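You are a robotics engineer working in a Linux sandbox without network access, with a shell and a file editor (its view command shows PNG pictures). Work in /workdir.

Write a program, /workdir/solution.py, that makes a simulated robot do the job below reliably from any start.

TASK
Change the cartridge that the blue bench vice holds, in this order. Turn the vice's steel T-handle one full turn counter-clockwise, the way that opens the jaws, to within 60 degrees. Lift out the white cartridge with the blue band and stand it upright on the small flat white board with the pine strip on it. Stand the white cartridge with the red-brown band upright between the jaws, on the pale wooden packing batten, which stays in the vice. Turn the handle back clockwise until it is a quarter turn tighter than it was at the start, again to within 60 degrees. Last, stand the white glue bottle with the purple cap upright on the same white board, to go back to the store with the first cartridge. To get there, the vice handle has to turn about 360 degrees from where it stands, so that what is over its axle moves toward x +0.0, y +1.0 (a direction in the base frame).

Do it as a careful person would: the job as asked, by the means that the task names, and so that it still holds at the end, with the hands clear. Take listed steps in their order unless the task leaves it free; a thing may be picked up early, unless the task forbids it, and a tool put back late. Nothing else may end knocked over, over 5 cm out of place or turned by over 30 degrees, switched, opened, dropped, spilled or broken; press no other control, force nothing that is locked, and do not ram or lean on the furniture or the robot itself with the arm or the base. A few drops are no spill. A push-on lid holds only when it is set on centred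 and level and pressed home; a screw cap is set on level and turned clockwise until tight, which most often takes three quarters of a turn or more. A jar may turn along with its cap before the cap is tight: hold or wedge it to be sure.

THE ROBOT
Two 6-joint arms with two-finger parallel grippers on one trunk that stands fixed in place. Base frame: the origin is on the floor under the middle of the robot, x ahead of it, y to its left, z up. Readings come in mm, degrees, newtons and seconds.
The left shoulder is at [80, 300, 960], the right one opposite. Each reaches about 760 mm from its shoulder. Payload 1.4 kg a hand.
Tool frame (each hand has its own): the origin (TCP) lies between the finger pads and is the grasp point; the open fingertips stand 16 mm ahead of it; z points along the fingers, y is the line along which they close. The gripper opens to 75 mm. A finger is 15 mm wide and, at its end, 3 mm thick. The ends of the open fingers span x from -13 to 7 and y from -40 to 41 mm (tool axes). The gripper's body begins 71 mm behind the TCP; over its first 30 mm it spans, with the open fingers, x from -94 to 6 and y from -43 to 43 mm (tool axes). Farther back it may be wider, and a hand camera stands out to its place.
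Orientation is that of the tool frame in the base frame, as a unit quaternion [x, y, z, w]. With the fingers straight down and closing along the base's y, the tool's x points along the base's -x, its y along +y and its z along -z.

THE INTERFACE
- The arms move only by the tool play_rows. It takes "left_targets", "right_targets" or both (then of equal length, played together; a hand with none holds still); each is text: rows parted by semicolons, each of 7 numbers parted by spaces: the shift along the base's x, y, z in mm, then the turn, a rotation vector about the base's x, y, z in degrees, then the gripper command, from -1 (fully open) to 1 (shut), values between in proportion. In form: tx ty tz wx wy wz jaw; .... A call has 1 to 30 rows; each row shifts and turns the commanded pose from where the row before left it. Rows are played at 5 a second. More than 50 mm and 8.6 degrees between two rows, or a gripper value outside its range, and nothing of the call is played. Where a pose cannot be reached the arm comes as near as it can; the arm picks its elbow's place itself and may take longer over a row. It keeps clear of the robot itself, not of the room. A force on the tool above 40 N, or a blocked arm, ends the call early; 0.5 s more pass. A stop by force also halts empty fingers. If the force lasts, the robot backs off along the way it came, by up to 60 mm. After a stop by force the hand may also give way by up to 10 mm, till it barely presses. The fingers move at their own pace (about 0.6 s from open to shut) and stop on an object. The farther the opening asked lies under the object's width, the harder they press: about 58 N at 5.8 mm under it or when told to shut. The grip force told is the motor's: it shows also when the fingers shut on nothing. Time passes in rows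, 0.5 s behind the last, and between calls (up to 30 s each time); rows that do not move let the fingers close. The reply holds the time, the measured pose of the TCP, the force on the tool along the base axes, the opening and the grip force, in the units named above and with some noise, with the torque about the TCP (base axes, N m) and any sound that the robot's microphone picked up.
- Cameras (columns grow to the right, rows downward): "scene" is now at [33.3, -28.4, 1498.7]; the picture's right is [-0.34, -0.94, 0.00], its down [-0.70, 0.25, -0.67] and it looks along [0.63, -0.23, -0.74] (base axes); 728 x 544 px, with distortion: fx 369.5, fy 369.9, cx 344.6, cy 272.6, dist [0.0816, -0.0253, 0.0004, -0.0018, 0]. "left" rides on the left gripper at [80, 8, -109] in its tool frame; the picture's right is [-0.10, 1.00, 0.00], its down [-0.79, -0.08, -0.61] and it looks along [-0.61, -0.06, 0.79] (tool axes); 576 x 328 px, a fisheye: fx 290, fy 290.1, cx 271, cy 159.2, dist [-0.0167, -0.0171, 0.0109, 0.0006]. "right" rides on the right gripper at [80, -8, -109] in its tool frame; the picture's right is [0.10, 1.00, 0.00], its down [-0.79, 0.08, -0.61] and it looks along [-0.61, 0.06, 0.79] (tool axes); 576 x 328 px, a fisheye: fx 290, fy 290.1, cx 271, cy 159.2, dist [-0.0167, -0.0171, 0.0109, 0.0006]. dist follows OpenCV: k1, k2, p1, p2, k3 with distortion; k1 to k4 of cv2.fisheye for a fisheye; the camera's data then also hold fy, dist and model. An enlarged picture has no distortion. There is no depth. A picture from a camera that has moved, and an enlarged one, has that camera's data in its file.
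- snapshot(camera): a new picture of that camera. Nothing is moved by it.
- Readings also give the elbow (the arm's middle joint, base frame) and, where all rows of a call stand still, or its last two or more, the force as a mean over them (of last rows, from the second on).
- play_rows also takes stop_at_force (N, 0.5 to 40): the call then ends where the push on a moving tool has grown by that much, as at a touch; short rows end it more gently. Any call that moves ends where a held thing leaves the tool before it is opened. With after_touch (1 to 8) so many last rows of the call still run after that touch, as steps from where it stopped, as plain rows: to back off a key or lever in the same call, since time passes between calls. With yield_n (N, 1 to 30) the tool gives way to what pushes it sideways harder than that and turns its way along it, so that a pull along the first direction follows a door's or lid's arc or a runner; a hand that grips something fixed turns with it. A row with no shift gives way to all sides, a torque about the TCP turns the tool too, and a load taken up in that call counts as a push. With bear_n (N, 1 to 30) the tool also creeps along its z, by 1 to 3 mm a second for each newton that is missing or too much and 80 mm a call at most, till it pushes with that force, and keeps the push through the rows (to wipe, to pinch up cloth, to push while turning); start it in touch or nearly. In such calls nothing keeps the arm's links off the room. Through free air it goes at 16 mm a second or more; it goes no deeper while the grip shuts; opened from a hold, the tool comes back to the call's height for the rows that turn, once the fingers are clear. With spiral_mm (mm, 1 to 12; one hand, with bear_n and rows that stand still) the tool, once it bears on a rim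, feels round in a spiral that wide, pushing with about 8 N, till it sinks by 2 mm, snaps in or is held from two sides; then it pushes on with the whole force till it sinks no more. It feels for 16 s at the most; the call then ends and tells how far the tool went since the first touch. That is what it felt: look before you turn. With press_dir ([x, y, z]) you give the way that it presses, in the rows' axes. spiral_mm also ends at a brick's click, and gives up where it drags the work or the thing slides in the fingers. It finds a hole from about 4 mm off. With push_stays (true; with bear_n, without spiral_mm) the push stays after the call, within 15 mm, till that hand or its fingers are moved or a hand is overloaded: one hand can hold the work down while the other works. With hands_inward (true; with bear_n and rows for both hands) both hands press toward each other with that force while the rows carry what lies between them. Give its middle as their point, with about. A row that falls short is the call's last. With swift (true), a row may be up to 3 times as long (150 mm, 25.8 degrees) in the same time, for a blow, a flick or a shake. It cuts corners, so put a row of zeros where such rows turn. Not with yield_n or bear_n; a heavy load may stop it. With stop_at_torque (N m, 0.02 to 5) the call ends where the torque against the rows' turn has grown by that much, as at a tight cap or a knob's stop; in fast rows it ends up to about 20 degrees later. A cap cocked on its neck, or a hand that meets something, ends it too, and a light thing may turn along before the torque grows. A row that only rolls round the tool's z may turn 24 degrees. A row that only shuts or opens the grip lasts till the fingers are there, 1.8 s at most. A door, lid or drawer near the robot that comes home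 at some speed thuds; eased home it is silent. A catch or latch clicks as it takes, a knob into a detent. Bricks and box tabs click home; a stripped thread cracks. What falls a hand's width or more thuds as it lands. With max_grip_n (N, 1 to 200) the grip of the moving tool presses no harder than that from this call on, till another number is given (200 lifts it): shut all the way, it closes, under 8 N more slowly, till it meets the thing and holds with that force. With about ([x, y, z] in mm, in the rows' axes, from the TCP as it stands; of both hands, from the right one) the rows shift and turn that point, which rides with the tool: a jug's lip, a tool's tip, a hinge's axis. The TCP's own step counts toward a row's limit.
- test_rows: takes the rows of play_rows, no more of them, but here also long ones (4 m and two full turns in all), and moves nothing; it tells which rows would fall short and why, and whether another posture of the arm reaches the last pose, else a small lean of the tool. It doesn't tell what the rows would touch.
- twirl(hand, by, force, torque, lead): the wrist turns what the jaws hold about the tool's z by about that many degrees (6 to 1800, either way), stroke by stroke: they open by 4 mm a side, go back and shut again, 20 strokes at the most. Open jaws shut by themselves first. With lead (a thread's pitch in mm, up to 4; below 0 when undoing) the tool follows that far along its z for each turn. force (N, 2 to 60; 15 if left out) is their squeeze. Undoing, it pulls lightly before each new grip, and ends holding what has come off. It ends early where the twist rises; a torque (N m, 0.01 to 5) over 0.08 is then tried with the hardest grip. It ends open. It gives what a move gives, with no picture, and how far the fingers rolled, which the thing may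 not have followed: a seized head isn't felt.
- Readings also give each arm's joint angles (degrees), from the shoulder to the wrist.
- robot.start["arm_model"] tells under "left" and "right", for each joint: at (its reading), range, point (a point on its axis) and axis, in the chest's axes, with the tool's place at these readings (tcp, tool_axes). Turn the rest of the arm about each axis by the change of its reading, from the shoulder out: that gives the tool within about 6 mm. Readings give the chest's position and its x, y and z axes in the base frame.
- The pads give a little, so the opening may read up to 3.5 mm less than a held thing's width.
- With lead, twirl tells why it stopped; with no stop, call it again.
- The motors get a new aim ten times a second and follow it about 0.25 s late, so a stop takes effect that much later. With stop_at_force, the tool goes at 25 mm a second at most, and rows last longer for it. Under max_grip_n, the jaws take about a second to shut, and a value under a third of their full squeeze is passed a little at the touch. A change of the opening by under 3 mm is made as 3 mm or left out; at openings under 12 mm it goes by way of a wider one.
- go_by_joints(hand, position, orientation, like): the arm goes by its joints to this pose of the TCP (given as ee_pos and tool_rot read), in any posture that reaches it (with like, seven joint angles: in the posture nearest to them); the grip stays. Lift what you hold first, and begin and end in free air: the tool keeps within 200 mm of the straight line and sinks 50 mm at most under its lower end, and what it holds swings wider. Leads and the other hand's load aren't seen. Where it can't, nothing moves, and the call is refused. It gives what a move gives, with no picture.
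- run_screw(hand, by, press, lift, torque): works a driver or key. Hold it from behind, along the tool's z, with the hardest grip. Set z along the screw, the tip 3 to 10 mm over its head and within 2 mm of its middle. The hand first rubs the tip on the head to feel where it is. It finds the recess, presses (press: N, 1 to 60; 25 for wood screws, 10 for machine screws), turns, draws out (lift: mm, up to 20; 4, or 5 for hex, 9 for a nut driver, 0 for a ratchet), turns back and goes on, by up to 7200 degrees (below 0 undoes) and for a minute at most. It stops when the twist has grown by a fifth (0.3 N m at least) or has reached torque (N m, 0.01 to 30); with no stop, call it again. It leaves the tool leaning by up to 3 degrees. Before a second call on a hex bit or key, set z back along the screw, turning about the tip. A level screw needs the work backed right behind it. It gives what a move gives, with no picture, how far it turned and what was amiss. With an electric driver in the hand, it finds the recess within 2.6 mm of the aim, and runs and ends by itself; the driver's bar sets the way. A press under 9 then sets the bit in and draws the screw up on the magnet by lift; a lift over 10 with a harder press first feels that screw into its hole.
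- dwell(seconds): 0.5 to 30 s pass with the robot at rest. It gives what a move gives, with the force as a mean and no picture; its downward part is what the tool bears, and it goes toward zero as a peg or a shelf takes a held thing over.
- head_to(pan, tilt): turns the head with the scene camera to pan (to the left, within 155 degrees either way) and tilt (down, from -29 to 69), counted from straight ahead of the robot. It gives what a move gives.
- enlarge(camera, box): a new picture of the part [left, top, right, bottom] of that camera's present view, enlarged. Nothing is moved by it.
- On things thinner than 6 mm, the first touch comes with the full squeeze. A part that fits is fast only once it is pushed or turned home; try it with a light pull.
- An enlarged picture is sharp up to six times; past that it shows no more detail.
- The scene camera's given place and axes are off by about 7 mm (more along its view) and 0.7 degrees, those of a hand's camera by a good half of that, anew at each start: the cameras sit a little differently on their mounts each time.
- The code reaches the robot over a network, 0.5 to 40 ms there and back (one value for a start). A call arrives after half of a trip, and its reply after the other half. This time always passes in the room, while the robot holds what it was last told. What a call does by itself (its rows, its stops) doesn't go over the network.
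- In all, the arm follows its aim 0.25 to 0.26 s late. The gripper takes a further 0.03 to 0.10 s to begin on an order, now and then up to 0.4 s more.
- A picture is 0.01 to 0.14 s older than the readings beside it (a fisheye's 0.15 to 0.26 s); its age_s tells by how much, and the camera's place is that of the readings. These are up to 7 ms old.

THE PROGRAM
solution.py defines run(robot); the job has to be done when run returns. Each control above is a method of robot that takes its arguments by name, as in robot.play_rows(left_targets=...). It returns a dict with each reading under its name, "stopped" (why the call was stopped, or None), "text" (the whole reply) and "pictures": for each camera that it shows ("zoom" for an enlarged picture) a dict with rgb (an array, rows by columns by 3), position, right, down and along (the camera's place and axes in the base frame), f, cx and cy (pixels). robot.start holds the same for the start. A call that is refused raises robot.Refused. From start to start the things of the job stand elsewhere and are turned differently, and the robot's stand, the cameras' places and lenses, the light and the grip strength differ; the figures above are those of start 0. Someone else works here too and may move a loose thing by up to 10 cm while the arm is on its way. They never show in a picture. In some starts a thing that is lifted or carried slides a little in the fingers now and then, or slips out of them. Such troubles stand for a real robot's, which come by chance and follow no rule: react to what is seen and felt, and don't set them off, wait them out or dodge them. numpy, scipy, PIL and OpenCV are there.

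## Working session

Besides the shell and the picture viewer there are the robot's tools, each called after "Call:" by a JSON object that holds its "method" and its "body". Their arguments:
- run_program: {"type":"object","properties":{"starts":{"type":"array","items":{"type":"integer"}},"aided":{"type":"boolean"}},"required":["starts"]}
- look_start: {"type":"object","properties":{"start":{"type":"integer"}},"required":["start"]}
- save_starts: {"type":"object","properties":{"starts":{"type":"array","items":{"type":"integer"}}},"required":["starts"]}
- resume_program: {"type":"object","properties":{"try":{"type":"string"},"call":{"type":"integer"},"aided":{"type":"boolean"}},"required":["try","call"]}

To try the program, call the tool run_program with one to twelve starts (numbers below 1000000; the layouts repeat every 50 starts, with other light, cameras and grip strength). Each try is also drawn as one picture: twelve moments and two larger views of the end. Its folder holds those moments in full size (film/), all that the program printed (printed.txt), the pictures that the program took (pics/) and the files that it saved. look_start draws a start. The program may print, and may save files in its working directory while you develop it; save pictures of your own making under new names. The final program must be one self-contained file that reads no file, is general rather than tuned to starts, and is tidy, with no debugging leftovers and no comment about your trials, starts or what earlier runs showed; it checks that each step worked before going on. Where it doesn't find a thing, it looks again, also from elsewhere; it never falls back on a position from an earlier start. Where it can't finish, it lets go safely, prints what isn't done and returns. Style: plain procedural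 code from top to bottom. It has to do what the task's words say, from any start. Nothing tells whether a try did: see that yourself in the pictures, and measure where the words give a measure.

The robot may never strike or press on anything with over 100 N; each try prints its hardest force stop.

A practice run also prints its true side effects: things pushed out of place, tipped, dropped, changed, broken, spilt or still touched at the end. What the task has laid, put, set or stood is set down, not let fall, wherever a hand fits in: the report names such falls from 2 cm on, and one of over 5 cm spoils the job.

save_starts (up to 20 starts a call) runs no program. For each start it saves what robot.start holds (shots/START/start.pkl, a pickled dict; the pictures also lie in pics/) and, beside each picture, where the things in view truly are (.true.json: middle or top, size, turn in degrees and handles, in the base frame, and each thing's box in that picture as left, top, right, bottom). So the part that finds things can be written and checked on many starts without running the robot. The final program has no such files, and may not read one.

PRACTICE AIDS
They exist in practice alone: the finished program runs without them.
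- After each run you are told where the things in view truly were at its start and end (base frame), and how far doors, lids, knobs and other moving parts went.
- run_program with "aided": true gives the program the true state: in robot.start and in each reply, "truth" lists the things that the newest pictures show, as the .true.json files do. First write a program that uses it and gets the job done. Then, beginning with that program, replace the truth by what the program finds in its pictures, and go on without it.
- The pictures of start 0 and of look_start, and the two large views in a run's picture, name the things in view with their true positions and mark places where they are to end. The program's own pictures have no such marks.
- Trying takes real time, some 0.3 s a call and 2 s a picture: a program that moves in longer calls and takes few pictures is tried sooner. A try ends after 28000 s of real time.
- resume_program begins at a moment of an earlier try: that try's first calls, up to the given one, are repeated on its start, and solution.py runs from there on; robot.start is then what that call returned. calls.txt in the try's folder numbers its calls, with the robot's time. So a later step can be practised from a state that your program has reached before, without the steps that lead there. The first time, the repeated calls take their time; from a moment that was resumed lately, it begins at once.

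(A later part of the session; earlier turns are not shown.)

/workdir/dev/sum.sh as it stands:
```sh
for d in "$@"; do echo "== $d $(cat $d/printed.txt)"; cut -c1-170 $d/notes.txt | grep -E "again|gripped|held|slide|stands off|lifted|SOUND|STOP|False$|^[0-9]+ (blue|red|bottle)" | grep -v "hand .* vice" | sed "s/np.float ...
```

Call:
{"method": "run_program", "body": {"starts": [138,188,238,81,87,133,80,89,122,127]}}

```text
start 138: the program ran to its end; ended at 594 s after 330 calls; force stops 0; side effects: none; picture: runs/032_start138/film.png
truly, at the start (base frame, mm): vice handle middle [460.0, 301.0, 777.0], turned to 720.0 degrees (shut 0.0, open 4900.0); silicone cartridge middle [440.0, 462.0, 940.0], turned 90.0 degrees; cleated board middle [341.0, 670.0, 868.0], turned -180.0 degrees; adhesive cartridge middle [17.0, 584.0, 977.0], turned -60.0 degrees; pale batten middle [460.0, 461.0, 808.0], turned 90.0 degrees; glue bottle middle [110.0, 621.0, 947.0], turned -95.0 degrees; vice jaw middle [460.0, 422.0, 813.0], slid to 6.0 (shut -2.0, open 55.0); pine cleat middle [341.0, 670.0, 886.0], turned -180.0 degrees
truly, at the end (base frame, mm): vice handle middle [460.0, 302.0, 777.0], turned to 806.7 degrees (shut 0.0, open 4900.0); silicone cartridge middle [340.0, 604.0, 994.0], turned 112.0 degrees; cleated board middle [341.0, 670.0, 868.0], turned -180.0 degrees; adhesive cartridge middle [441.0, 462.0, 940.0], turned -90.0 degrees; pale batten middle [460.0, 462.0, 808.0], turned 90.0 degrees; glue bottle middle [228.0, 605.0, 964.0], turned 178.0 degrees
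truly, parts that move: vice handle turns from 0 (shut) to 4900 (open) degrees: 720 at the start, 366.9 to 806.7 on the way, 806.7 at the end; vice jaw slides from -2 (shut) to 55 (open) mm: 6 at the start, 2.1 to 7 on the way, 7 at the end; left cleat screw slides from -1 (shut) to 27 (open) mm: 26 at the start, 26 to 26 on the way, 26 at the end; right cleat screw slides from -1 (shut) to 27 (open) mm: 26 at the start, 26 to 26 on the way, 26 at the end; back right carcass screw slides from -1 (shut) to 23 (open) mm: 0 at the start, 0 to 0 on the way, 0 at the end; front right carcass screw slides from -1 (shut) to 23 (open) mm: 0 at the start, 0 to 0 on the way, 0 at the end; cordless driver chuck turns from 0 (shut) to 360 (open) degrees: 0 at the start, 0 to 0 on the way, 0 at the end
The blue-band cartridge has slipped out of the fingers.

start 188: the program ran to its end; ended at 489 s after 275 calls; force stops 0; side effects: none; picture: runs/032_start188/film.png
truly, at the start (base frame, mm): vice handle middle [460.0, 301.0, 777.0], turned to 720.0 degrees (shut 0.0, open 4900.0); silicone cartridge middle [440.0, 462.0, 940.0], turned 90.0 degrees; cleated board middle [341.0, 670.0, 868.0], turned -180.0 degrees; adhesive cartridge middle [17.0, 584.0, 977.0], turned -60.0 degrees; pale batten middle [460.0, 461.0, 808.0], turned 90.0 degrees; glue bottle middle [110.0, 621.0, 947.0], turned -95.0 degrees; vice jaw middle [460.0, 422.0, 813.0], slid to 6.0 (shut -2.0, open 55.0); pine cleat middle [341.0, 670.0, 886.0], turned -180.0 degrees
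truly, at the end (base frame, mm): vice handle middle [460.0, 302.0, 777.0], turned to 803.2 degrees (shut 0.0, open 4900.0); silicone cartridge middle [400.0, 609.0, 994.0], turned 109.0 degrees; cleated board middle [341.0, 670.0, 868.0], turned -180.0 degrees; adhesive cartridge middle [448.0, 462.0, 940.0], turned -90.0 degrees; pale batten middle [460.0, 462.0, 808.0], turned 90.0 degrees; glue bottle middle [287.0, 600.0, 964.0], turned -180.0 degrees
truly, parts that move: vice handle turns from 0 (shut) to 4900 (open) degrees: 720 at the start, 345.9 to 803.2 on the way, 803.2 at the end; vice jaw slides from -2 (shut) to 55 (open) mm: 6 at the start, 1.8 to 6.9 on the way, 6.9 at the end; right cleat screw slides from -1 (shut) to 27 (open) mm: 26 at the start, 26 to 26 on the way, 26 at the end; back right carcass screw slides from -1 (shut) to 23 (open) mm: 0 at the start, 0 to 0 on the way, 0 at the end; front right carcass screw slides from -1 (shut) to 23 (open) mm: 0 at the start, 0 to 0 on the way, 0 at the end; left cleat screw slides from -1 (shut) to 27 (open) mm: 26 at the start, 26 to 26 on the way, 26 at the end

start 238: the program ran to its end; ended at 468 s after 261 calls; force stops 0; side effects: none; picture: runs/032_start238/film.png
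truly, at the start (base frame, mm): vice handle middle [460.0, 301.0, 777.0], turned to 720.0 degrees (shut 0.0, open 4900.0); silicone cartridge middle [440.0, 462.0, 940.0], turned 90.0 degrees; cleated board middle [341.0, 670.0, 868.0], turned -180.0 degrees; adhesive cartridge middle [17.0, 584.0, 977.0], turned -60.0 degrees; pale batten middle [460.0, 461.0, 808.0], turned 90.0 degrees; glue bottle middle [110.0, 621.0, 947.0], turned -95.0 degrees; vice jaw middle [460.0, 422.0, 813.0], slid to 6.0 (shut -2.0, open 55.0); pine cleat middle [341.0, 670.0, 886.0], turned -180.0 degrees
truly, at the end (base frame, mm): vice handle middle [460.0, 302.0, 777.0], turned to 802.8 degrees (shut 0.0, open 4900.0); silicone cartridge middle [397.0, 607.0, 994.0], turned 109.0 degrees; cleated board middle [341.0, 670.0, 868.0], turned -180.0 degrees; adhesive cartridge middle [454.0, 462.0, 940.0], turned -90.0 degrees; pale batten middle [460.0, 462.0, 808.0], turned 90.0 degrees; glue bottle middle [286.0, 601.0, 964.0], turned 180.0 degrees
truly, parts that move: vice handle turns from 0 (shut) to 4900 (open) degrees: 720 at the start, 358.6 to 802.8 on the way, 802.8 at the end; vice jaw slides from -2 (shut) to 55 (open) mm: 6 at the start, 2 to 6.9 on the way, 6.9 at the end; right cleat screw slides from -1 (shut) to 27 (open) mm: 26 at the start, 26 to 26 on the way, 26 at the end; back right carcass screw slides from -1 (shut) to 23 (open) mm: 0 at the start, 0 to 0 on the way, 0 at the end; front right carcass screw slides from -1 (shut) to 23 (open) mm: 0 at the start, 0 to 0 on the way, 0 at the end; left cleat screw slides from -1 (shut) to 27 (open) mm: 26 at the start, 26 to 26 on the way, 26 at the end; cordless driver chuck turns from 0 (shut) to 360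 (open) degrees: 0 at the start, 0 to 0 on the way, 0 at the end

start 81: the program ran to its end; ended at 603 s after 338 calls; force stops 0; side effects: none; picture: runs/032_start81/film.png
truly, at the start (base frame, mm): vice handle middle [609.0, -183.0, 777.0], turned to 720.0 degrees (shut 0.0, open 4900.0); silicone cartridge middle [708.0, -55.0, 940.0], turned 45.0 degrees; cleated board middle [783.0, 165.0, 868.0], turned 135.0 degrees; adhesive cartridge middle [467.0, 281.0, 977.0], turned 94.0 degrees; pale batten middle [722.0, -70.0, 808.0], turned 45.0 degrees; glue bottle middle [588.0, 272.0, 947.0], turned 42.0 degrees; vice jaw middle [694.0, -98.0, 813.0], slid to 6.0 (shut -2.0, open 55.0)
truly, at the end (base frame, mm): vice handle middle [610.0, -182.0, 777.0], turned to 794.3 degrees (shut 0.0, open 4900.0); silicone cartridge middle [739.0, 122.0, 994.0], turned 71.0 degrees; cleated board middle [783.0, 165.0, 868.0], turned 135.0 degrees; adhesive cartridge middle [711.0, -58.0, 940.0], turned 75.0 degrees; pale batten middle [723.0, -70.0, 808.0], turned 45.0 degrees; glue bottle middle [643.0, 189.0, 964.0], turned -31.0 degrees
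truly, parts that move: vice handle turns from 0 (shut) to 4900 (open) degrees: 720 at the start, 367.6 to 794.3 on the way, 794.3 at the end; vice jaw slides from -2 (shut) to 55 (open) mm: 6 at the start, 2.1 to 6.8 on the way, 6.8 at the end; left cleat screw slides from -1 (shut) to 27 (open) mm: 26 at the start, 26 to 26 on the way, 26 at the end; right cleat screw slides from -1 (shut) to 27 (open) mm: 26 at the start, 26 to 26 on the way, 26 at the end; back right carcass screw slides from -1 (shut) to 23 (open) mm: 0 at the start, 0 to 0 on the way, 0 at the end; front right carcass screw slides from -1 (shut) to 23 (open) mm: 0 at the start, 0 to 0 on the way, 0 at the end

start 87: the program ran to its end; ended at 584 s after 334 calls; force stops 0; side effects: none; picture: runs/032_start87/film.png
truly, at the start (base frame, mm): vice handle middle [201.0, -510.0, 777.0], turned to 720.0 degrees (shut 0.0, open 4900.0); silicone cartridge middle [362.0, -490.0, 940.0], turned 0.0 degrees; cleated board middle [570.0, -398.0, 868.0], turned 90.0 degrees; adhesive cartridge middle [498.0, -40.0, 977.0], turned -166.0 degrees; pale batten middle [361.0, -510.0, 808.0], turned 0.0 degrees; glue bottle middle [570.0, -170.0, 947.0], turned -23.0 degrees; vice jaw middle [322.0, -510.0, 813.0], slid to 6.0 (shut -2.0, open 55.0); worktop end piece middle [620.0, -648.0, 914.0], turned 0.0 degrees; pine cleat middle [570.0, -398.0, 886.0], turned 90.0 degrees
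truly, at the end (base frame, mm): vice handle middle [202.0, -510.0, 777.0], turned to 806.7 degrees (shut 0.0, open 4900.0); silicone cartridge middle [510.0, -454.0, 994.0], turned 18.0 degrees; cleated board middle [570.0, -398.0, 868.0], turned 90.0 degrees; adhesive cartridge middle [362.0, -522.0, 940.0], turned 120.0 degrees; pale batten middle [362.0, -510.0, 808.0], turned 0.0 degrees; glue bottle middle [491.0, -289.0, 964.0], turned 2.0 degrees
truly, parts that move: vice handle turns from 0 (shut) to 4900 (open) degrees: 720 at the start, 348.8 to 806.7 on the way, 806.7 at the end; vice jaw slides from -2 (shut) to 55 (open) mm: 6 at the start, 1.9 to 7 on the way, 7 at the end; left cleat screw slides from -1 (shut) to 27 (open) mm: 26 at the start, 26 to 26 on the way, 26 at the end; back right carcass screw slides from -1 (shut) to 23 (open) mm: 0 at the start, 0 to 0 on the way, 0 at the end; front right carcass screw slides from -1 (shut) to 23 (open) mm: 0 at the start, 0 to 0 on the way, 0 at the end; right cleat screw slides from -1 (shut) to 27 (open) mm: 26 at the start, 26 to 26 on the way, 26 at the end
The blue-band cartridge has slipped out of the fingers.
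The red-band cartridge has slipped out of the fingers.
The glue bottle has slipped out of the fingers.

start 133: the program ran to its end; ended at 517 s after 334 calls; force stops 0; side effects: none; picture: runs/032_start133/film.png
truly, at the start (base frame, mm): vice handle middle [201.0, -560.0, 777.0], turned to 720.0 degrees (shut 0.0, open 4900.0); silicone cartridge middle [362.0, -540.0, 940.0], turned 0.0 degrees; cleated board middle [570.0, -445.0, 868.0], turned 90.0 degrees; adhesive cartridge middle [454.0, -180.0, 977.0], turned -101.0 degrees; pale batten middle [361.0, -560.0, 808.0], turned 0.0 degrees; glue bottle middle [544.0, -222.0, 947.0], turned 89.0 degrees; vice jaw middle [322.0, -560.0, 813.0], slid to 6.0 (shut -2.0, open 55.0); pine cleat middle [570.0, -445.0, 886.0], turned 90.0 degrees; worktop end piece middle [620.0, -695.0, 914.0], turned 0.0 degrees
truly, at the end (base frame, mm): vice handle middle [202.0, -560.0, 777.0], turned to 806.5 degrees (shut 0.0, open 4900.0); silicone cartridge middle [511.0, -446.0, 994.0], turned 14.0 degrees; cleated board middle [570.0, -445.0, 868.0], turned 90.0 degrees; adhesive cartridge middle [362.0, -544.0, 940.0], turned -120.0 degrees; pale batten middle [362.0, -560.0, 808.0], turned 0.0 degrees; glue bottle middle [501.0, -323.0, 964.0], turned 105.0 degrees
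truly, parts that move: vice handle turns from 0 (shut) to 4900 (open) degrees: 720 at the start, 355 to 806.5 on the way, 806.5 at the end; vice jaw slides from -2 (shut) to 55 (open) mm: 6 at the start, 1.9 to 7 on the way, 7 at the end; left cleat screw slides from -1 (shut) to 27 (open) mm: 26 at the start, 26 to 26 on the way, 26 at the end; front right carcass screw slides from -1 (shut) to 23 (open) mm: 0 at the start, 0 to 0 on the way, 0 at the end; back right carcass screw slides from -1 (shut) to 23 (open) mm: 0 at the start, 0 to 0 on the way, 0 at the end

start 80: the program ran to its end; ended at 503 s after 289 calls; force stops 0; side effects: none; picture: runs/032_start80/film.png
truly, at the start (base frame, mm): vice handle middle [538.0, -183.0, 777.0], turned to 720.0 degrees (shut 0.0, open 4900.0); silicone cartridge middle [637.0, -55.0, 940.0], turned 45.0 degrees; cleated board middle [701.0, 175.0, 868.0], turned 135.0 degrees; adhesive cartridge middle [458.0, 203.0, 977.0], turned 46.0 degrees; pale batten middle [652.0, -70.0, 808.0], turned 45.0 degrees; glue bottle middle [509.0, 361.0, 947.0], turned 4.0 degrees; vice jaw middle [623.0, -98.0, 813.0], slid to 6.0 (shut -2.0, open 55.0); pine cleat middle [701.0, 175.0, 886.0], turned 135.0 degrees
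truly, at the end (base frame, mm): vice handle middle [539.0, -182.0, 777.0], turned to 801.1 degrees (shut 0.0, open 4900.0); silicone cartridge middle [659.0, 134.0, 994.0], turned 98.0 degrees; cleated board middle [701.0, 175.0, 868.0], turned 135.0 degrees; adhesive cartridge middle [646.0, -64.0, 940.0], turned 15.0 degrees; pale batten middle [652.0, -70.0, 808.0], turned 45.0 degrees; glue bottle middle [564.0, 191.0, 965.0], turned -39.0 degrees
truly, parts that move: vice handle turns from 0 (shut) to 4900 (open) degrees: 720 at the start, 360.5 to 801.1 on the way, 801.1 at the end; vice jaw slides from -2 (shut) to 55 (open) mm: 6 at the start, 2 to 6.9 on the way, 6.9 at the end; front right carcass screw slides from -1 (shut) to 23 (open) mm: 0 at the start, 0 to 0 on the way, 0 at the end; right cleat screw slides from -1 (shut) to 27 (open) mm: 26 at the start, 26 to 26 on the way, 26 at the end; back right carcass screw slides from -1 (shut) to 23 (open) mm: 0 at the start, 0 to 0 on the way, 0 at the end; left cleat screw slides from -1 (shut) to 27 (open) mm: 26 at the start, 26 to 26 on the way, 26 at the end

start 89: the program ran to its end; ended at 535 s after 309 calls; force stops 0; side effects: none; picture: runs/032_start89/film.png
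truly, at the start (base frame, mm): vice handle middle [574.0, -148.0, 777.0], turned to 720.0 degrees (shut 0.0, open 4900.0); silicone cartridge middle [672.0, -20.0, 940.0], turned 45.0 degrees; cleated board middle [759.0, 122.0, 868.0], turned 135.0 degrees; adhesive cartridge middle [506.0, 341.0, 977.0], turned -116.0 degrees; pale batten middle [687.0, -35.0, 808.0], turned 45.0 degrees; glue bottle middle [587.0, 284.0, 947.0], turned -10.0 degrees; vice jaw middle [659.0, -62.0, 813.0], slid to 6.0 (shut -2.0, open 55.0)
truly, at the end (base frame, mm): vice handle middle [574.0, -147.0, 777.0], turned to 802.6 degrees (shut 0.0, open 4900.0); silicone cartridge middle [718.0, 77.0, 994.0], turned 61.0 degrees; cleated board middle [759.0, 122.0, 868.0], turned 135.0 degrees; adhesive cartridge middle [679.0, -25.0, 940.0], turned -105.0 degrees; pale batten middle [687.0, -34.0, 808.0], turned 45.0 degrees; glue bottle middle [622.0, 157.0, 964.0], turned -21.0 degrees
truly, parts that move: vice handle turns from 0 (shut) to 4900 (open) degrees: 720 at the start, 357.8 to 802.6 on the way, 802.6 at the end; vice jaw slides from -2 (shut) to 55 (open) mm: 6 at the start, 2 to 6.9 on the way, 6.9 at the end; right cleat screw slides from -1 (shut) to 27 (open) mm: 26 at the start, 26 to 26 on the way, 26 at the end; left cleat screw slides from -1 (shut) to 27 (open) mm: 26 at the start, 26 to 26 on the way, 26 at the end; back right carcass screw slides from -1 (shut) to 23 (open) mm: 0 at the start, 0 to 0 on the way, 0 at the end; front right carcass screw slides from -1 (shut) to 23 (open) mm: 0 at the start, 0 to 0 on the way, 0 at the end

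start 122: the program ran to its end; ended at 575 s after 335 calls; force stops 0; side effects: none; picture: runs/032_start122/film.png
truly, at the start (base frame, mm): vice handle middle [201.0, -510.0, 777.0], turned to 720.0 degrees (shut 0.0, open 4900.0); silicone cartridge middle [362.0, -490.0, 940.0], turned 0.0 degrees; cleated board middle [570.0, -412.0, 868.0], turned 90.0 degrees; adhesive cartridge middle [481.0, -159.0, 977.0], turned 180.0 degrees; pale batten middle [361.0, -510.0, 808.0], turned 0.0 degrees; glue bottle middle [428.0, -270.0, 947.0], turned 99.0 degrees; vice jaw middle [322.0, -510.0, 813.0], slid to 6.0 (shut -2.0, open 55.0); worktop end piece middle [620.0, -662.0, 914.0], turned 0.0 degrees; pine cleat middle [570.0, -412.0, 886.0], turned 90.0 degrees
truly, at the end (base frame, mm): vice handle middle [202.0, -510.0, 777.0], turned to 805.6 degrees (shut 0.0, open 4900.0); silicone cartridge middle [507.0, -470.0, 994.0], turned 34.0 degrees; cleated board middle [570.0, -412.0, 868.0], turned 90.0 degrees; adhesive cartridge middle [362.0, -526.0, 940.0], turned 180.0 degrees; pale batten middle [362.0, -510.0, 808.0], turned 0.0 degrees; glue bottle middle [500.0, -309.0, 964.0], turned 167.0 degrees
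truly, parts that move: vice handle turns from 0 (shut) to 4900 (open) degrees: 720 at the start, 355.6 to 805.6 on the way, 805.6 at the end; vice jaw slides from -2 (shut) to 55 (open) mm: 6 at the start, 2 to 6.9 on the way, 6.9 at the end; right cleat screw slides from -1 (shut) to 27 (open) mm: 26 at the start, 26 to 26 on the way, 26 at the end; left cleat screw slides from -1 (shut) to 27 (open) mm: 26 at the start, 26 to 26 on the way, 26 at the end; back right carcass screw slides from -1 (shut) to 23 (open) mm: 0 at the start, 0 to 0 on the way, 0 at the end; front right carcass screw slides from -1 (shut) to 23 (open) mm: 0 at the start, 0 to 0 on the way, 0 at the end

start 127: the program ran to its end; ended at 482 s after 291 calls; force stops 0; side effects: none; picture: runs/032_start127/film.png
truly, at the start (base frame, mm): vice handle middle [351.0, -210.0, 777.0], turned to 720.0 degrees (shut 0.0, open 4900.0); silicone cartridge middle [512.0, -190.0, 940.0], turned 0.0 degrees; cleated board middle [720.0, -27.0, 868.0], turned 90.0 degrees; adhesive cartridge middle [607.0, 264.0, 977.0], turned 173.0 degrees; pale batten middle [511.0, -210.0, 808.0], turned 0.0 degrees; glue bottle middle [689.0, 246.0, 947.0], turned -14.0 degrees; vice jaw middle [472.0, -210.0, 813.0], slid to 6.0 (shut -2.0, open 55.0); worktop end piece middle [770.0, -277.0, 914.0], turned 0.0 degrees; pine cleat middle [720.0, -27.0, 886.0], turned 90.0 degrees
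truly, at the end (base frame, mm): vice handle middle [352.0, -210.0, 777.0], turned to 808.1 degrees (shut 0.0, open 4900.0); silicone cartridge middle [658.0, -80.0, 994.0], turned -3.0 degrees; cleated board middle [720.0, -27.0, 868.0], turned 90.0 degrees; adhesive cartridge middle [512.0, -187.0, 940.0], turned 150.0 degrees; pale batten middle [512.0, -210.0, 808.0], turned 0.0 degrees; glue bottle middle [660.0, 70.0, 964.0], turned -28.0 degrees
truly, parts that move: vice handle turns from 0 (shut) to 4900 (open) degrees: 720 at the start, 351.5 to 808.1 on the way, 808.1 at the end; vice jaw slides from -2 (shut) to 55 (open) mm: 6 at the start, 1.9 to 7 on the way, 7 at the end; back right carcass screw slides from -1 (shut) to 23 (open) mm: 0 at the start, 0 to 0 on the way, 0 at the end; front right carcass screw slides from -1 (shut) to 23 (open) mm: 0 at the start, 0 to 0 on the way, 0 at the end; right cleat screw slides from -1 (shut) to 27 (open) mm: 26 at the start, 26 to 26 on the way, 26 at the end; left cleat screw slides from -1 (shut) to 27 (open) mm: 26 at the start, 26 to 26 on the way, 26 at the end
```

```bash
cd /workdir; for r in 032_start80 027_start116 032_start81 032_start87; do echo "== $r"; awk '/bottle \{/{n=NR} {a[NR]=$0} END{for(i=n;i<=NR;i++)print a[i]}' runs/$r/notes.txt | grep -v "^ \|lower\|stands blue\|stands red" | sed "s/np.float64//g" | cut -c1-150; done
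```

```text
== 032_start80
255 bottle {'merit': (43.890057266832315), 'hand': 'left', 'pitch': 34.0, 'yaw': (6.524541999792907), 'slope': 34, 'spot': (-1, 105)}
257 hand left bottle [ 2.5  4.4 12.7  1.   1.1  3.7  4.6] 0.51 True
260 hand left bottle [-0.1  8.8 12.   0.9  1.1  3.6  4.1] 0.41 True
264   again 46.30 46.80
264   gripped 46.80 [  7.1   8.5 119.4  -3.2   0.4   1.7] 6.52 7.77
265    lifted [ 6.2  2.1 -2.8]
265  carry bottle [585.  187.9 877. ] -33.64 35 1
267    off [ 1.4 -2.2 -0.1]
268 sag 57 -3.00
268 hover bottle left (array([58.8, -2.1, 42.6]), array([[-0.6,  0. ,  0.8],
270 held left bottle [-0.1  8.8 12. ] [-1.5  8.4 13.8 -1.9  4.6] 0.67
272 board [705.7 159.2  44.5] [705.7 159.8  44.4] 0.53
274    off [-0.5 -0.  -2.9]
276    off [-0.2  0.5  1.7]
278    stands off [-4.   0.2 -2.3]
283 board [705.7 159.2  44.5] [705.6 159.   44.4] 0.64
289 stands bottle [581.  188.1 877. ] [ -9.8  -7.4 -28.4] 0.57 True
289 cpu 71.43
== 027_start116
245 bottle {'merit': (34.39998310660925), 'hand': 'left', 'pitch': 34.0, 'yaw': (74.11071534406106), 'slope': 34, 'spot': (-1, 55)}
248 hand left bottle [ 0.5 11.8  4.4 -2.8  2.   2.   5. ] 0.52 True
251 hand left bottle [-1.6 13.9  3.1 -2.6  2.   2.2  5. ] 0.43 True
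255   again 48.00 46.20
257   again 46.20 46.20
257   gripped 46.20 [  3.5  34.4  78.2  44.9  50.1 -58.8] 74.11 100.89
258    lifted [ 0.5  0.  -4.7]
258  carry bottle [631.2 213.8 877. ] -29.74 36 2
260    off [ 0.9 -0.6 -0.4]
261 sag 5 -10.00
261 hover bottle left (array([58.7, -2.9, 45.2]), array([[-0.6, -0. ,  0.8],
263 held left bottle [-1.6 13.9  3.1] [ 4.3  2.9 10.6  0.6 -1.8] 0.54
265 board [716.7 221.6  45. ] [717.5 221.3  44.9] 0.53
267    off [-0.6  0.1 -1.5]
269    off [-0.1  0.3 -2.9]
271    stands off [-5.9  1.4 -7.3]
273    lifted [1.5 0.4 3. ]
276    off [-0.4 -0.3 -0.2]
278    stands off [-0.8 -0.   0. ]
283 board [716.7 221.6  45. ] [717.3 221.5  45.1] 0.71
289 stands bottle [630.4 213.7 877. ] [-16.4  -4.3 -17.4] 0.65 True
289 cpu 87.99
== 032_start81
301 bottle {'merit': (43.13046915234781), 'hand': 'left', 'pitch': 34.0, 'yaw': (40.867013511345846), 'slope': 34, 'spot': (-1, 105)}
305 hand left bottle [ 3.8 11.6  8.4 -4.1 -6.3  2.2  2. ] 0.41 True
308 hand left bottle [ 5.7 13.5 12.3 -3.1 -6.6  2.4  2.4] 0.31 True
311   gripped 39.00 [-12.1  28.6  92.7  10.9  40.  -37.8] 40.87 40.71
314    lifted [0.8 0.3 0.8]
314  carry bottle [660.2 182.1 877. ] -32.27 31 2
316    off [ 1.5 -0.1  0.8]
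317 sag 61 -5.00
317 hover bottle left (array([58.6,  8.7, 39.9]), array([[-0.5,  0. ,  0.9],
319 held left bottle [ 5.7 13.5 12.3] [-4.1  5.7 16.4 -1.2  3.4] 0.63
321 board [780.6 152.3  43.9] [780.6 152.7  44. ] 0.50
323    off [-0.6  0.2 -2.3]
325    off [-0.2 -0.6  0. ]
327    stands off [-3.7  0.4 -2.4]
332 board [780.6 152.3  43.9] [780.3 152.6  44. ] 0.66
338 stands bottle [656.5 182.5 877. ] [-12.2  -4.4 -29.1] 0.62 True
338 cpu 90.36
== 032_start87
299 bottle {'merit': (41.43943706287711), 'hand': 'right', 'pitch': 34.0, 'yaw': (-16.404538620360025), 'slope': 34, 'spot': (-1, 105)}
301 hand right bottle [ 4.7  6.6  9.6  1.3 -2.6  1.8  5.2] 0.51 True
304 hand right bottle [ 6.9  3.1 12.3  0.5 -2.9  1.9  0.3] 0.45 True
309   again 45.50 45.30
309   gripped 45.30 [ 21.2  28.5  93.6   5.2 -30.9  23. ] -16.40 163.81
311    lifted [2.6 1.  5.2]
311  carry bottle [ 504.7 -300.5  877. ] 0.33 31 1
313    off [-0.1 -0.4  2.6]
314 sag 202 -5.00
314 hover bottle right (array([59.9, -1.8, 38. ]), array([[-0.5,  0. ,  0.9],
316 held right bottle [ 6.9  3.1 12.3] [14.2 -5.4 15.8  3.1 -0.1] 0.68
318 board [ 571.7 -404.9    0.6] [ 571.7 -404.8    0.6] 0.58
320    off [0.8 0.1 1.7]
321    off [ 0.9  0.4 -0.3]
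323    stands off [-3.3 -0.1 -3.3]
328 board [ 571.7 -404.9    0.6] [ 571.8 -405.1    0.6] 0.68
334 stands bottle [ 501.4 -300.6  877. ] [-7.6  3.2  0.4] 0.63 True
334 cpu 97.85
```

```bash
cd /workdir; ls; cat dev/final.sh; wc -l parts/*.py; grep -n "66" parts/50_grip.py
```

```text
dev
parts
pics
runs
shots
solution.py
start0
v
cd /workdir; cat parts/[1-8]*.py | grep -v '#DEBUG' > solution.py
  127 parts/10_kin.py
  101 parts/20_plan.py
  140 parts/30_move.py
  107 parts/40_world.py
  155 parts/50_grip.py
  150 parts/60_fit.py
   55 parts/62_models.py
  340 parts/64_look.py
  168 parts/70_handle.py
  268 parts/80_steps.py
 1611 total
64:        frame, across = job["board"], side * (66 if name == "bottle" else 62)
```

```bash
cd /workdir; cat parts/10_kin.py parts/20_plan.py parts/30_move.py
```

```text
"""Changes the cartridge in the bench vice, and stands the old cartridge and the glue bottle on the white board.

The head camera finds the vice, the board and the loose things by fitting their outlines to its pictures.
Each hand's camera then tells how far that hand's readings are off, just before it grips.
After every step the arm is parked and the result is checked in a new picture.
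"""
import cv2
import numpy as np
from scipy.spatial import ConvexHull
from scipy.sparse.csgraph import dijkstra
from scipy.spatial.transform import Rotation

UP = np.array([0.0, 0.0, 1.0])


class Trouble(Exception):
    """A step can't be finished."""


class Slipped(Exception):
    """What a hand was carrying has left its fingers."""


# ---------------------------------------------------------------- arm geometry
# Joint vectors are (base yaw, shoulder, elbow, wrist pitch, wrist yaw, roll) in degrees,
# with the same signs for both arms. Lengths are in mm.

SIDE = {"left": 1, "right": -1}
OTHER = {"left": "right", "right": "left"}
UPPER_ARM, WRIST_LINK = 264.0, 74.0
FOREARM = np.array([-60.0, 0.0, 245.0])
HAND = np.array([44.0, 0.0, 166.3])
JOINT_LOW = np.array([-145.0, -88.0, 22.0, -88.0, -88.0, -118.0])
JOINT_HIGH = np.array([145.0, 118.0, 175.0, 88.0, 88.0, 118.0])
JOINT_SPRING = np.radians([80.0, 80.0, 80.0, 10.0, 10.0, 10.0])  # N m a degree
FULL_OPENING = 75.0


def turn(axis, degrees):
    """Rotation matrix (or a stack of them) about axis 0, 1 or 2."""
    a = np.radians(degrees)
    i, j = (axis + 1) % 3, (axis + 2) % 3
    rot = np.zeros(np.shape(a) + (3, 3))
    rot[..., axis, axis] = 1
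    rot[..., i, i] = rot[..., j, j] = np.cos(a)
    rot[..., j, i] = np.sin(a)
    rot[..., i, j] = -np.sin(a)
    return rot


def spin(vector):
    return Rotation.from_rotvec(vector, degrees=True).as_matrix()


def spin_between(a, b):
    """Rotation vector in degrees that takes orientation a to b."""
    return Rotation.from_matrix(b @ np.swapaxes(a, -1, -2)).as_rotvec(degrees=True)


def unit(v):
    return v / np.maximum(np.linalg.norm(v, axis=-1, keepdims=True), 1e-9)


def wrap(degrees, period=360.0):
    return (degrees + period / 2) % period - period / 2


def heading(v):
    return np.degrees(np.arctan2(v[1], v[0]))


def aim(yaw, pitch):
    """Tool orientation that points along yaw, pitch below the level, and closes level."""
    return turn(2, yaw) @ turn(1, 90.0 + pitch)


def arm_base(hand):
    return np.array([60.0, 300.0 * SIDE[hand], 960.0])


def link_frames(hand, q):
    """(origin, rotation) of upper arm, forearm, wrist and tool, for one or many joint vectors."""
    q = np.asarray(q, float)
    base = turn(2, q[..., 0])
    shoulder = arm_base(hand) + 20.0 * base[..., 0]
    upper = base @ turn(1, q[..., 1])
    elbow = shoulder + UPPER_ARM * upper[..., 2]
    fore = upper @ turn(1, q[..., 2])
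    wrist = elbow + fore @ FOREARM
    link = fore @ turn(1, q[..., 3])
    tool = link @ turn(0, -q[..., 4]) @ turn(2, q[..., 5])
    tcp = wrist + WRIST_LINK * link[..., 2] + tool @ HAND
    return [(shoulder, upper), (elbow, fore), (wrist, link), (tcp, tool)]


def solve_joints(hand, tcp, rot):
    """Joint vectors for one or many tool poses; nan where the pose is out of reach."""
    d = tcp - rot @ HAND - arm_base(hand)
    yaw = np.degrees(np.arctan2(d[..., 1], d[..., 0]))
    m = turn(2, -yaw) @ rot
    side = np.degrees(np.arcsin(np.clip(m[..., 1, 2], -1, 1)))
    tip = np.degrees(np.arctan2(m[..., 0, 2], m[..., 2, 2]))
    rest = turn(0, side) @ turn(1, -tip) @ m
    roll = np.degrees(np.arctan2(rest[..., 1, 0], rest[..., 0, 0]))
    out = np.hypot(d[..., 0], d[..., 1]) - 20.0 - WRIST_LINK * np.sin(np.radians(tip))
    rise = d[..., 2] - WRIST_LINK * np.cos(np.radians(tip))
    fore = np.linalg.norm(FOREARM)
    c = (out ** 2 + rise ** 2 - UPPER_ARM ** 2 - fore ** 2) / (2 * UPPER_ARM * fore)
    bend = np.arccos(np.where(np.abs(c) < 1, c, np.nan))
    elbow = np.degrees(bend + np.arctan2(-FOREARM[0], FOREARM[2]))
    shoulder = np.degrees(np.arctan2(out, rise) - np.arctan2(fore * np.sin(bend), UPPER_ARM + fore * np.cos(bend)))
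    return np.stack([yaw, shoulder, elbow, wrap(tip - shoulder - elbow), side, roll], -1)


def joint_room(q):
    """Degrees left to the nearest joint limit; negative when out of reach."""
    return np.nan_to_num(np.minimum(q - JOINT_LOW, JOINT_HIGH - q), nan=-90.0).min(-1)


def joint_lead(hand, q, point, force):
    """Degrees by which the soft joints must be sent ahead to exert a force (N) at a point of the tool."""
    (shoulder, upper), (elbow, _), (wrist, link), (tcp, tool) = link_frames(hand, q)
    centre, across = tcp - tool @ HAND, upper[..., 1]
    axles = [(arm_base(hand), UP), (shoulder, across), (elbow, across), (wrist, across),
             (centre, -link[..., 0]), (centre, tool[..., 2])]
    torques = [np.sum(axis * np.cross(tcp + tool @ point - on_axle, force), -1) for on_axle, axis in axles]
    return np.stack(torques, -1) / 1000 / JOINT_SPRING


# ---------------------------------------------------------------- clearance and paths
# An obstacle is ("box", middle, rotation, half sizes) or ("rod", end, other end, radius).

# The arm as balls: (link, x, y, z, radius) in the frames of link_frames.
ARM_BALLS = [(0, 0, 0, 120, 45), (0, 0, 0, 190, 45), (0, 0, 0, 264, 55),
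             (1, -45, 0, 40, 50), (1, -60, 0, 100, 38), (1, -60, 0, 150, 35), (1, -60, 0, 200, 35), (1, -60, 0, 245, 42),
             (2, -55, 0, 35, 35), (2, -62, 0, 74, 42), (2, 0, 0, 35, 36), (2, 0, 0, 74, 36),
             (3, -44, 0, -135, 32), (3, -44, 0, -105, 32), (3, -80, 0, -100, 24),
             (3, -74, 26, -84, 22), (3, -74, -26, -84, 22), (3, -44, 26, -84, 20), (3, -44, -26, -84, 20),
             (3, -12, 26, -82, 20), (3, -12, -26, -82, 20),
             (3, 5, 0, -125, 12), (3, 30, 0, -123, 12), (3, 55, 0, -121, 12), (3, 86, 0, -117, 24)]
# One finger as balls: (x, distance outside its pad, z, radius).
FINGER_BALLS = [(-3, 2, 9, 8), (-6, 4, -8, 11), (-3, 8, -30, 12), (-27, 7, -28, 12),
                (0, 12, -52, 14), (-28, 12, -58, 15), (-55, 12, -58, 15), (-78, 12, -62, 15)]
STAND = np.array([[-70.0, -435.0, 0.0], [160.0, 435.0, 856.0]])
OWN_BODY = [("box", STAND.mean(0), np.eye(3), (STAND[1] - STAND[0]) / 2),
            ("rod", np.array([0.0, 0.0, 850.0]), np.array([0.0, 0.0, 1520.0]), 60.0)]


def arm_balls(hand, q, opening, load=()):
    """Centres (n, balls, 3), radii and link numbers; load holds (x, y, z, radius) in the tool frame."""
    fingers = [(3, x, side * (opening / 2 + y), z, r) for x, y, z, r in FINGER_BALLS for side in (1, -1)]
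    table = np.array(ARM_BALLS + fingers + [(3, *ball) for ball in load], float)
    frames = link_frames(hand, np.atleast_2d(q))
    centres = [origin[:, None] + table[table[:, 0] == k, 1:4] @ np.swapaxes(rot, 1, 2)
               for k, (origin, rot) in enumerate(frames)]
    return np.concatenate(centres, 1), table[:, 4], table[:, 0]


def distance_to(obstacle, points):
    kind, a, b, size = obstacle
    if kind == "box":
        over = np.abs((points - a) @ b) - size
        return np.linalg.norm(np.maximum(over, 0), axis=-1) + np.minimum(over.max(-1), 0)
    along = np.clip(np.sum((points - a) * (b - a), -1) / np.sum((b - a) ** 2, -1), 0, 1)
    return np.linalg.norm(points - a - along[..., None] * (b - a), axis=-1) - size


def clearance(hand, q, obstacles, opening, load=()):
    """Least distance between the arm and the obstacles or its own body, for each joint vector."""
    q = np.atleast_2d(q)
    centres, radii, links = arm_balls(hand, np.nan_to_num(q), opening, load)
    least = np.full(len(q), 200.0)
    for obstacle in list(obstacles) + OWN_BODY:
        least = np.minimum(least, (distance_to(obstacle, centres) - radii).min(1))
    tool, tool_radii = centres[:, links == 3], radii[links == 3]
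    foot = ("rod", arm_base(hand) - 100 * UP, arm_base(hand) + 10 * UP, 52.0)
    least = np.minimum(least, (distance_to(foot, tool) - tool_radii).min(1))
    for k in range(3):
        least = np.minimum(least, (np.linalg.norm(tool - centres[:, k:k + 1], axis=-1) - tool_radii - radii[k]).min(1))
    return least


def blend(a, b, step):
    """Evenly spaced vectors from a to b, at most step apart in each part."""
    return np.linspace(a, b, int(np.ceil(np.max(np.abs(b - a) / step))) + 2)


def find_route(start, goal, samples, step, room, margin):
    """Corners of a short route over sample states, on which room(states) stays above the margin.

    Near its two ends the route needs no more room than the ends themselves have."""
    end_room = room(np.array([start, goal])) - 2.0
    nodes = np.vstack([start, goal, samples[room(samples) > margin + 5]])
    lengths = np.linalg.norm((nodes[:, None] - nodes[None]) / step, axis=-1) + 8.0
    clear = set()
    for _ in range(1500):
        before = dijkstra(lengths, indices=1, return_predecessors=True)[1]
        if before[0] < 0:
            break
        route = [0]
        while route[-1] != 1:
            route.append(before[route[-1]])
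        for a, b in zip(route, route[1:]):
            if (a, b) not in clear:
                states = blend(nodes[a], nodes[b], step)
                away = np.linalg.norm((states[:, None] - nodes[None, :2]) / step, axis=-1)
                need = np.minimum(margin, (end_room + 1.5 * np.maximum(away - 2, 0)).min(1))
                if np.any(room(states) < need):
                    lengths[a, b] = lengths[b, a] = 0
                    break
                clear.add((a, b))
        else:
            return nodes[route]
    return None


def joint_route(hand, start, goal, obstacles, opening):
    """Legs of joint vectors that take the empty hand from start to goal, or None."""
    step = np.array([1.2, 1.2, 1.5, 2.5, 3.0, 4.0])
    rng = np.random.default_rng(1)
    for margin, spread in ((35.0, 1.0), (22.0, 1.5), (12.0, 2.0)):
        samples = start + rng.uniform(0, 1, (260, 1)).round(0) * (goal - start) * rng.uniform(0.4, 1, (260, 1))
        samples += rng.normal(size=(260, 6)) * rng.uniform(0.2, spread, (260, 1)) * [18, 22, 22, 22, 15, 15]
        samples = np.clip(samples, JOINT_LOW + 5, JOINT_HIGH - 5)
        corners = find_route(start, goal, samples, step, lambda q: clearance(hand, q, obstacles, opening), margin)
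        if corners is not None:
            return [blend(a, b, step) for a, b in zip(corners, corners[1:])]
    return None


# ---------------------------------------------------------------- moving
# The job is a dict: the robot, its last readings, each hand's jaw command and what is known of the things.

BRISK, CALM, SLOW = (42.0, 7.5), (24.0, 4.5), (9.0, 2.0)  # mm and degrees a row


def act(job, control, **arguments):
    reply = getattr(job["robot"], control)(**arguments)
    if "time_s" in reply:
        job["reading"] = reply
    return reply


def joints(job, hand):
    j, side = job["reading"][hand + "_joint angles"], SIDE[hand]
    return np.array([-side * j[0], j[1], j[3], j[4], side * (j[5] - 90), -side * j[6]])


def pose(job, hand):
    reading = job["reading"]
    return np.array(reading[hand + "_ee_pos"]), Rotation.from_quat(reading[hand + "_tool_rot"]).as_matrix()


def opening(job, hand):
    return job["reading"][hand + "_gripper_width"]


def holds(job, hand, name):
    least, greatest = LOOSE[name]["widths"]
    return least - 6 < opening(job, hand) < greatest + 4


def play(job, hand, rows):
    """Plays rows of shift and turn with the hand's jaw command; tells why it was stopped, or None."""
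    jaw = 1 - 2 * job["jaw"][hand] / FULL_OPENING
    for first in range(0, len(rows), 30):
        text = "; ".join(" ".join(f"{x:.3f}" for x in (*row, jaw)) for row in rows[first:first + 30])
        stopped = act(job, "play_rows", **{hand + "_targets": text})["stopped"]
        if stopped:
            return stopped
    return None


def set_jaws(job, hand, width):
    job["jaw"][hand] = width
    play(job, hand, np.zeros((3, 6)))
    return opening(job, hand)


def rows_along(tcps, rots, speed):
    """Rows that follow a finely sampled leg of tool poses, easing in and out."""
    steps = np.hstack([np.diff(tcps, axis=0), spin_between(rots[:-1], rots[1:])])
    cost = np.maximum(np.linalg.norm(steps[:, :3], axis=1) / speed[0], np.linalg.norm(steps[:, 3:], axis=1) / speed[1])
    covered = np.concatenate([[0], np.cumsum(cost + 1e-9)])
    count = int(np.ceil(covered[-1] + 1.3))
    share = np.minimum(np.minimum(np.arange(1, count + 1), np.arange(count, 0, -1)) * 0.4 + 0.15, 1.0)
    at = np.interp(np.concatenate([[0], np.cumsum(share)]) / share.sum() * covered[-1], covered, np.arange(len(covered)))
    index = np.minimum(at.astype(int), len(steps) - 1)
    part = (at - index)[:, None] * steps[index]
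    tcps, rots = tcps[index] + part[:, :3], spin(part[:, 3:]) @ rots[index]
    return np.hstack([np.diff(tcps, axis=0), spin_between(rots[:-1], rots[1:])])


def follow(job, hand, legs, speed, force=None):
    """Plays legs of joint vectors, leading the joints by what the hand's force bends them.

    A new force takes over from the old one along the first leg. A carrying move ends with a nudge up and back,
    which takes up the joints' friction. Tells why the move was stopped, or None."""
    if np.isnan(np.vstack(legs)).any():
        return "out of reach"
    point, old = job["push"][hand]
    new = old if force is None else force
    job["push"][hand] = (point, new)
    rows = []
    for leg in legs:
        led = leg + joint_lead(hand, leg, point, np.linspace(old, new, len(leg)))
        rows.append(rows_along(*link_frames(hand, led)[3], speed))
        old = new
    if job["load"] and force is None:
        rows.append(np.outer([10.0, -10.0], np.append(UP, np.zeros(3))))
    stopped = play(job, hand, np.vstack(rows + [np.zeros((1, 6))]))
    if job["load"] and not holds(job, hand, job["load"]):
        raise Slipped
    return stopped


def straight(hand, start, goal):
    """Joint vectors on the straight way between two tool poses."""
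    swing = spin_between(start[1], goal[1])
    count = int(max(np.linalg.norm(goal[0] - start[0]) / 8, np.linalg.norm(swing) / 2)) + 3
    share = np.linspace(0, 1, count)[:, None]
    return solve_joints(hand, start[0] + share * (goal[0] - start[0]), spin(share * swing) @ start[1])


def move_to(job, hand, tcp, rot, speed=CALM, force=None):
    return follow(job, hand, [straight(hand, pose(job, hand), (tcp, rot))], speed, force)


def settle_at(job, hand, tcp, rot, within=2.0):
    """Takes out what the soft joints fall short by, but doesn't keep pushing down or sideways against something."""
    added = np.zeros(3)
    for _ in range(4):
        now, now_rot = pose(job, hand)
        there = np.linalg.norm(tcp - now) < within and np.linalg.norm(spin_between(now_rot, rot)) < 1.2
        if there or np.linalg.norm(np.minimum(added, [np.inf, np.inf, 0])) > 30:
            break
        added += 0.8 * (tcp - now)
        move_to(job, hand, now + 0.8 * (tcp - now), spin(0.7 * spin_between(now_rot, rot)) @ now_rot)


def travel(job, hand, goal, obstacles):
    """Takes the empty hand round the obstacles to a joint vector."""
    for _ in range(3):
        width = max(opening(job, hand), job["jaw"][hand])
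        legs = joint_route(hand, joints(job, hand), goal, obstacles, width) if joint_room(goal) > -5 else None
        if legs is None:
            raise Trouble(f"no clear way for the {hand} arm")
        follow(job, hand, legs, BRISK)
        if np.abs(joints(job, hand) - goal).max() < 8:
            return
    raise Trouble(f"the {hand} arm doesn't get where it should")


def rise_clear(job, hand):
    """Lifts a hand above all things on the bench, staying over the spot that it covers now."""
    middle = np.array([-44.0, 0.0, -85.0])
    tcp, rot = pose(job, hand)
    centre, yaw, pitch, leg = tcp + rot @ middle, heading(-rot[:, 0]), 0.0, [joints(job, hand)]
    for height in np.arange(centre[2] + 6, 1235, 6):
        while pitch < 90:
            tipped = spin(-pitch * turn(2, yaw)[:, 1]) @ rot
            q = solve_joints(hand, np.array([*centre[:2], height]) - tipped @ middle, tipped)
            if joint_room(q) > 4:
                leg.append(q)
                break
            pitch += 0.5
    job["jaw"][hand] = 0.0
    follow(job, hand, [np.array(leg)], CALM)
```

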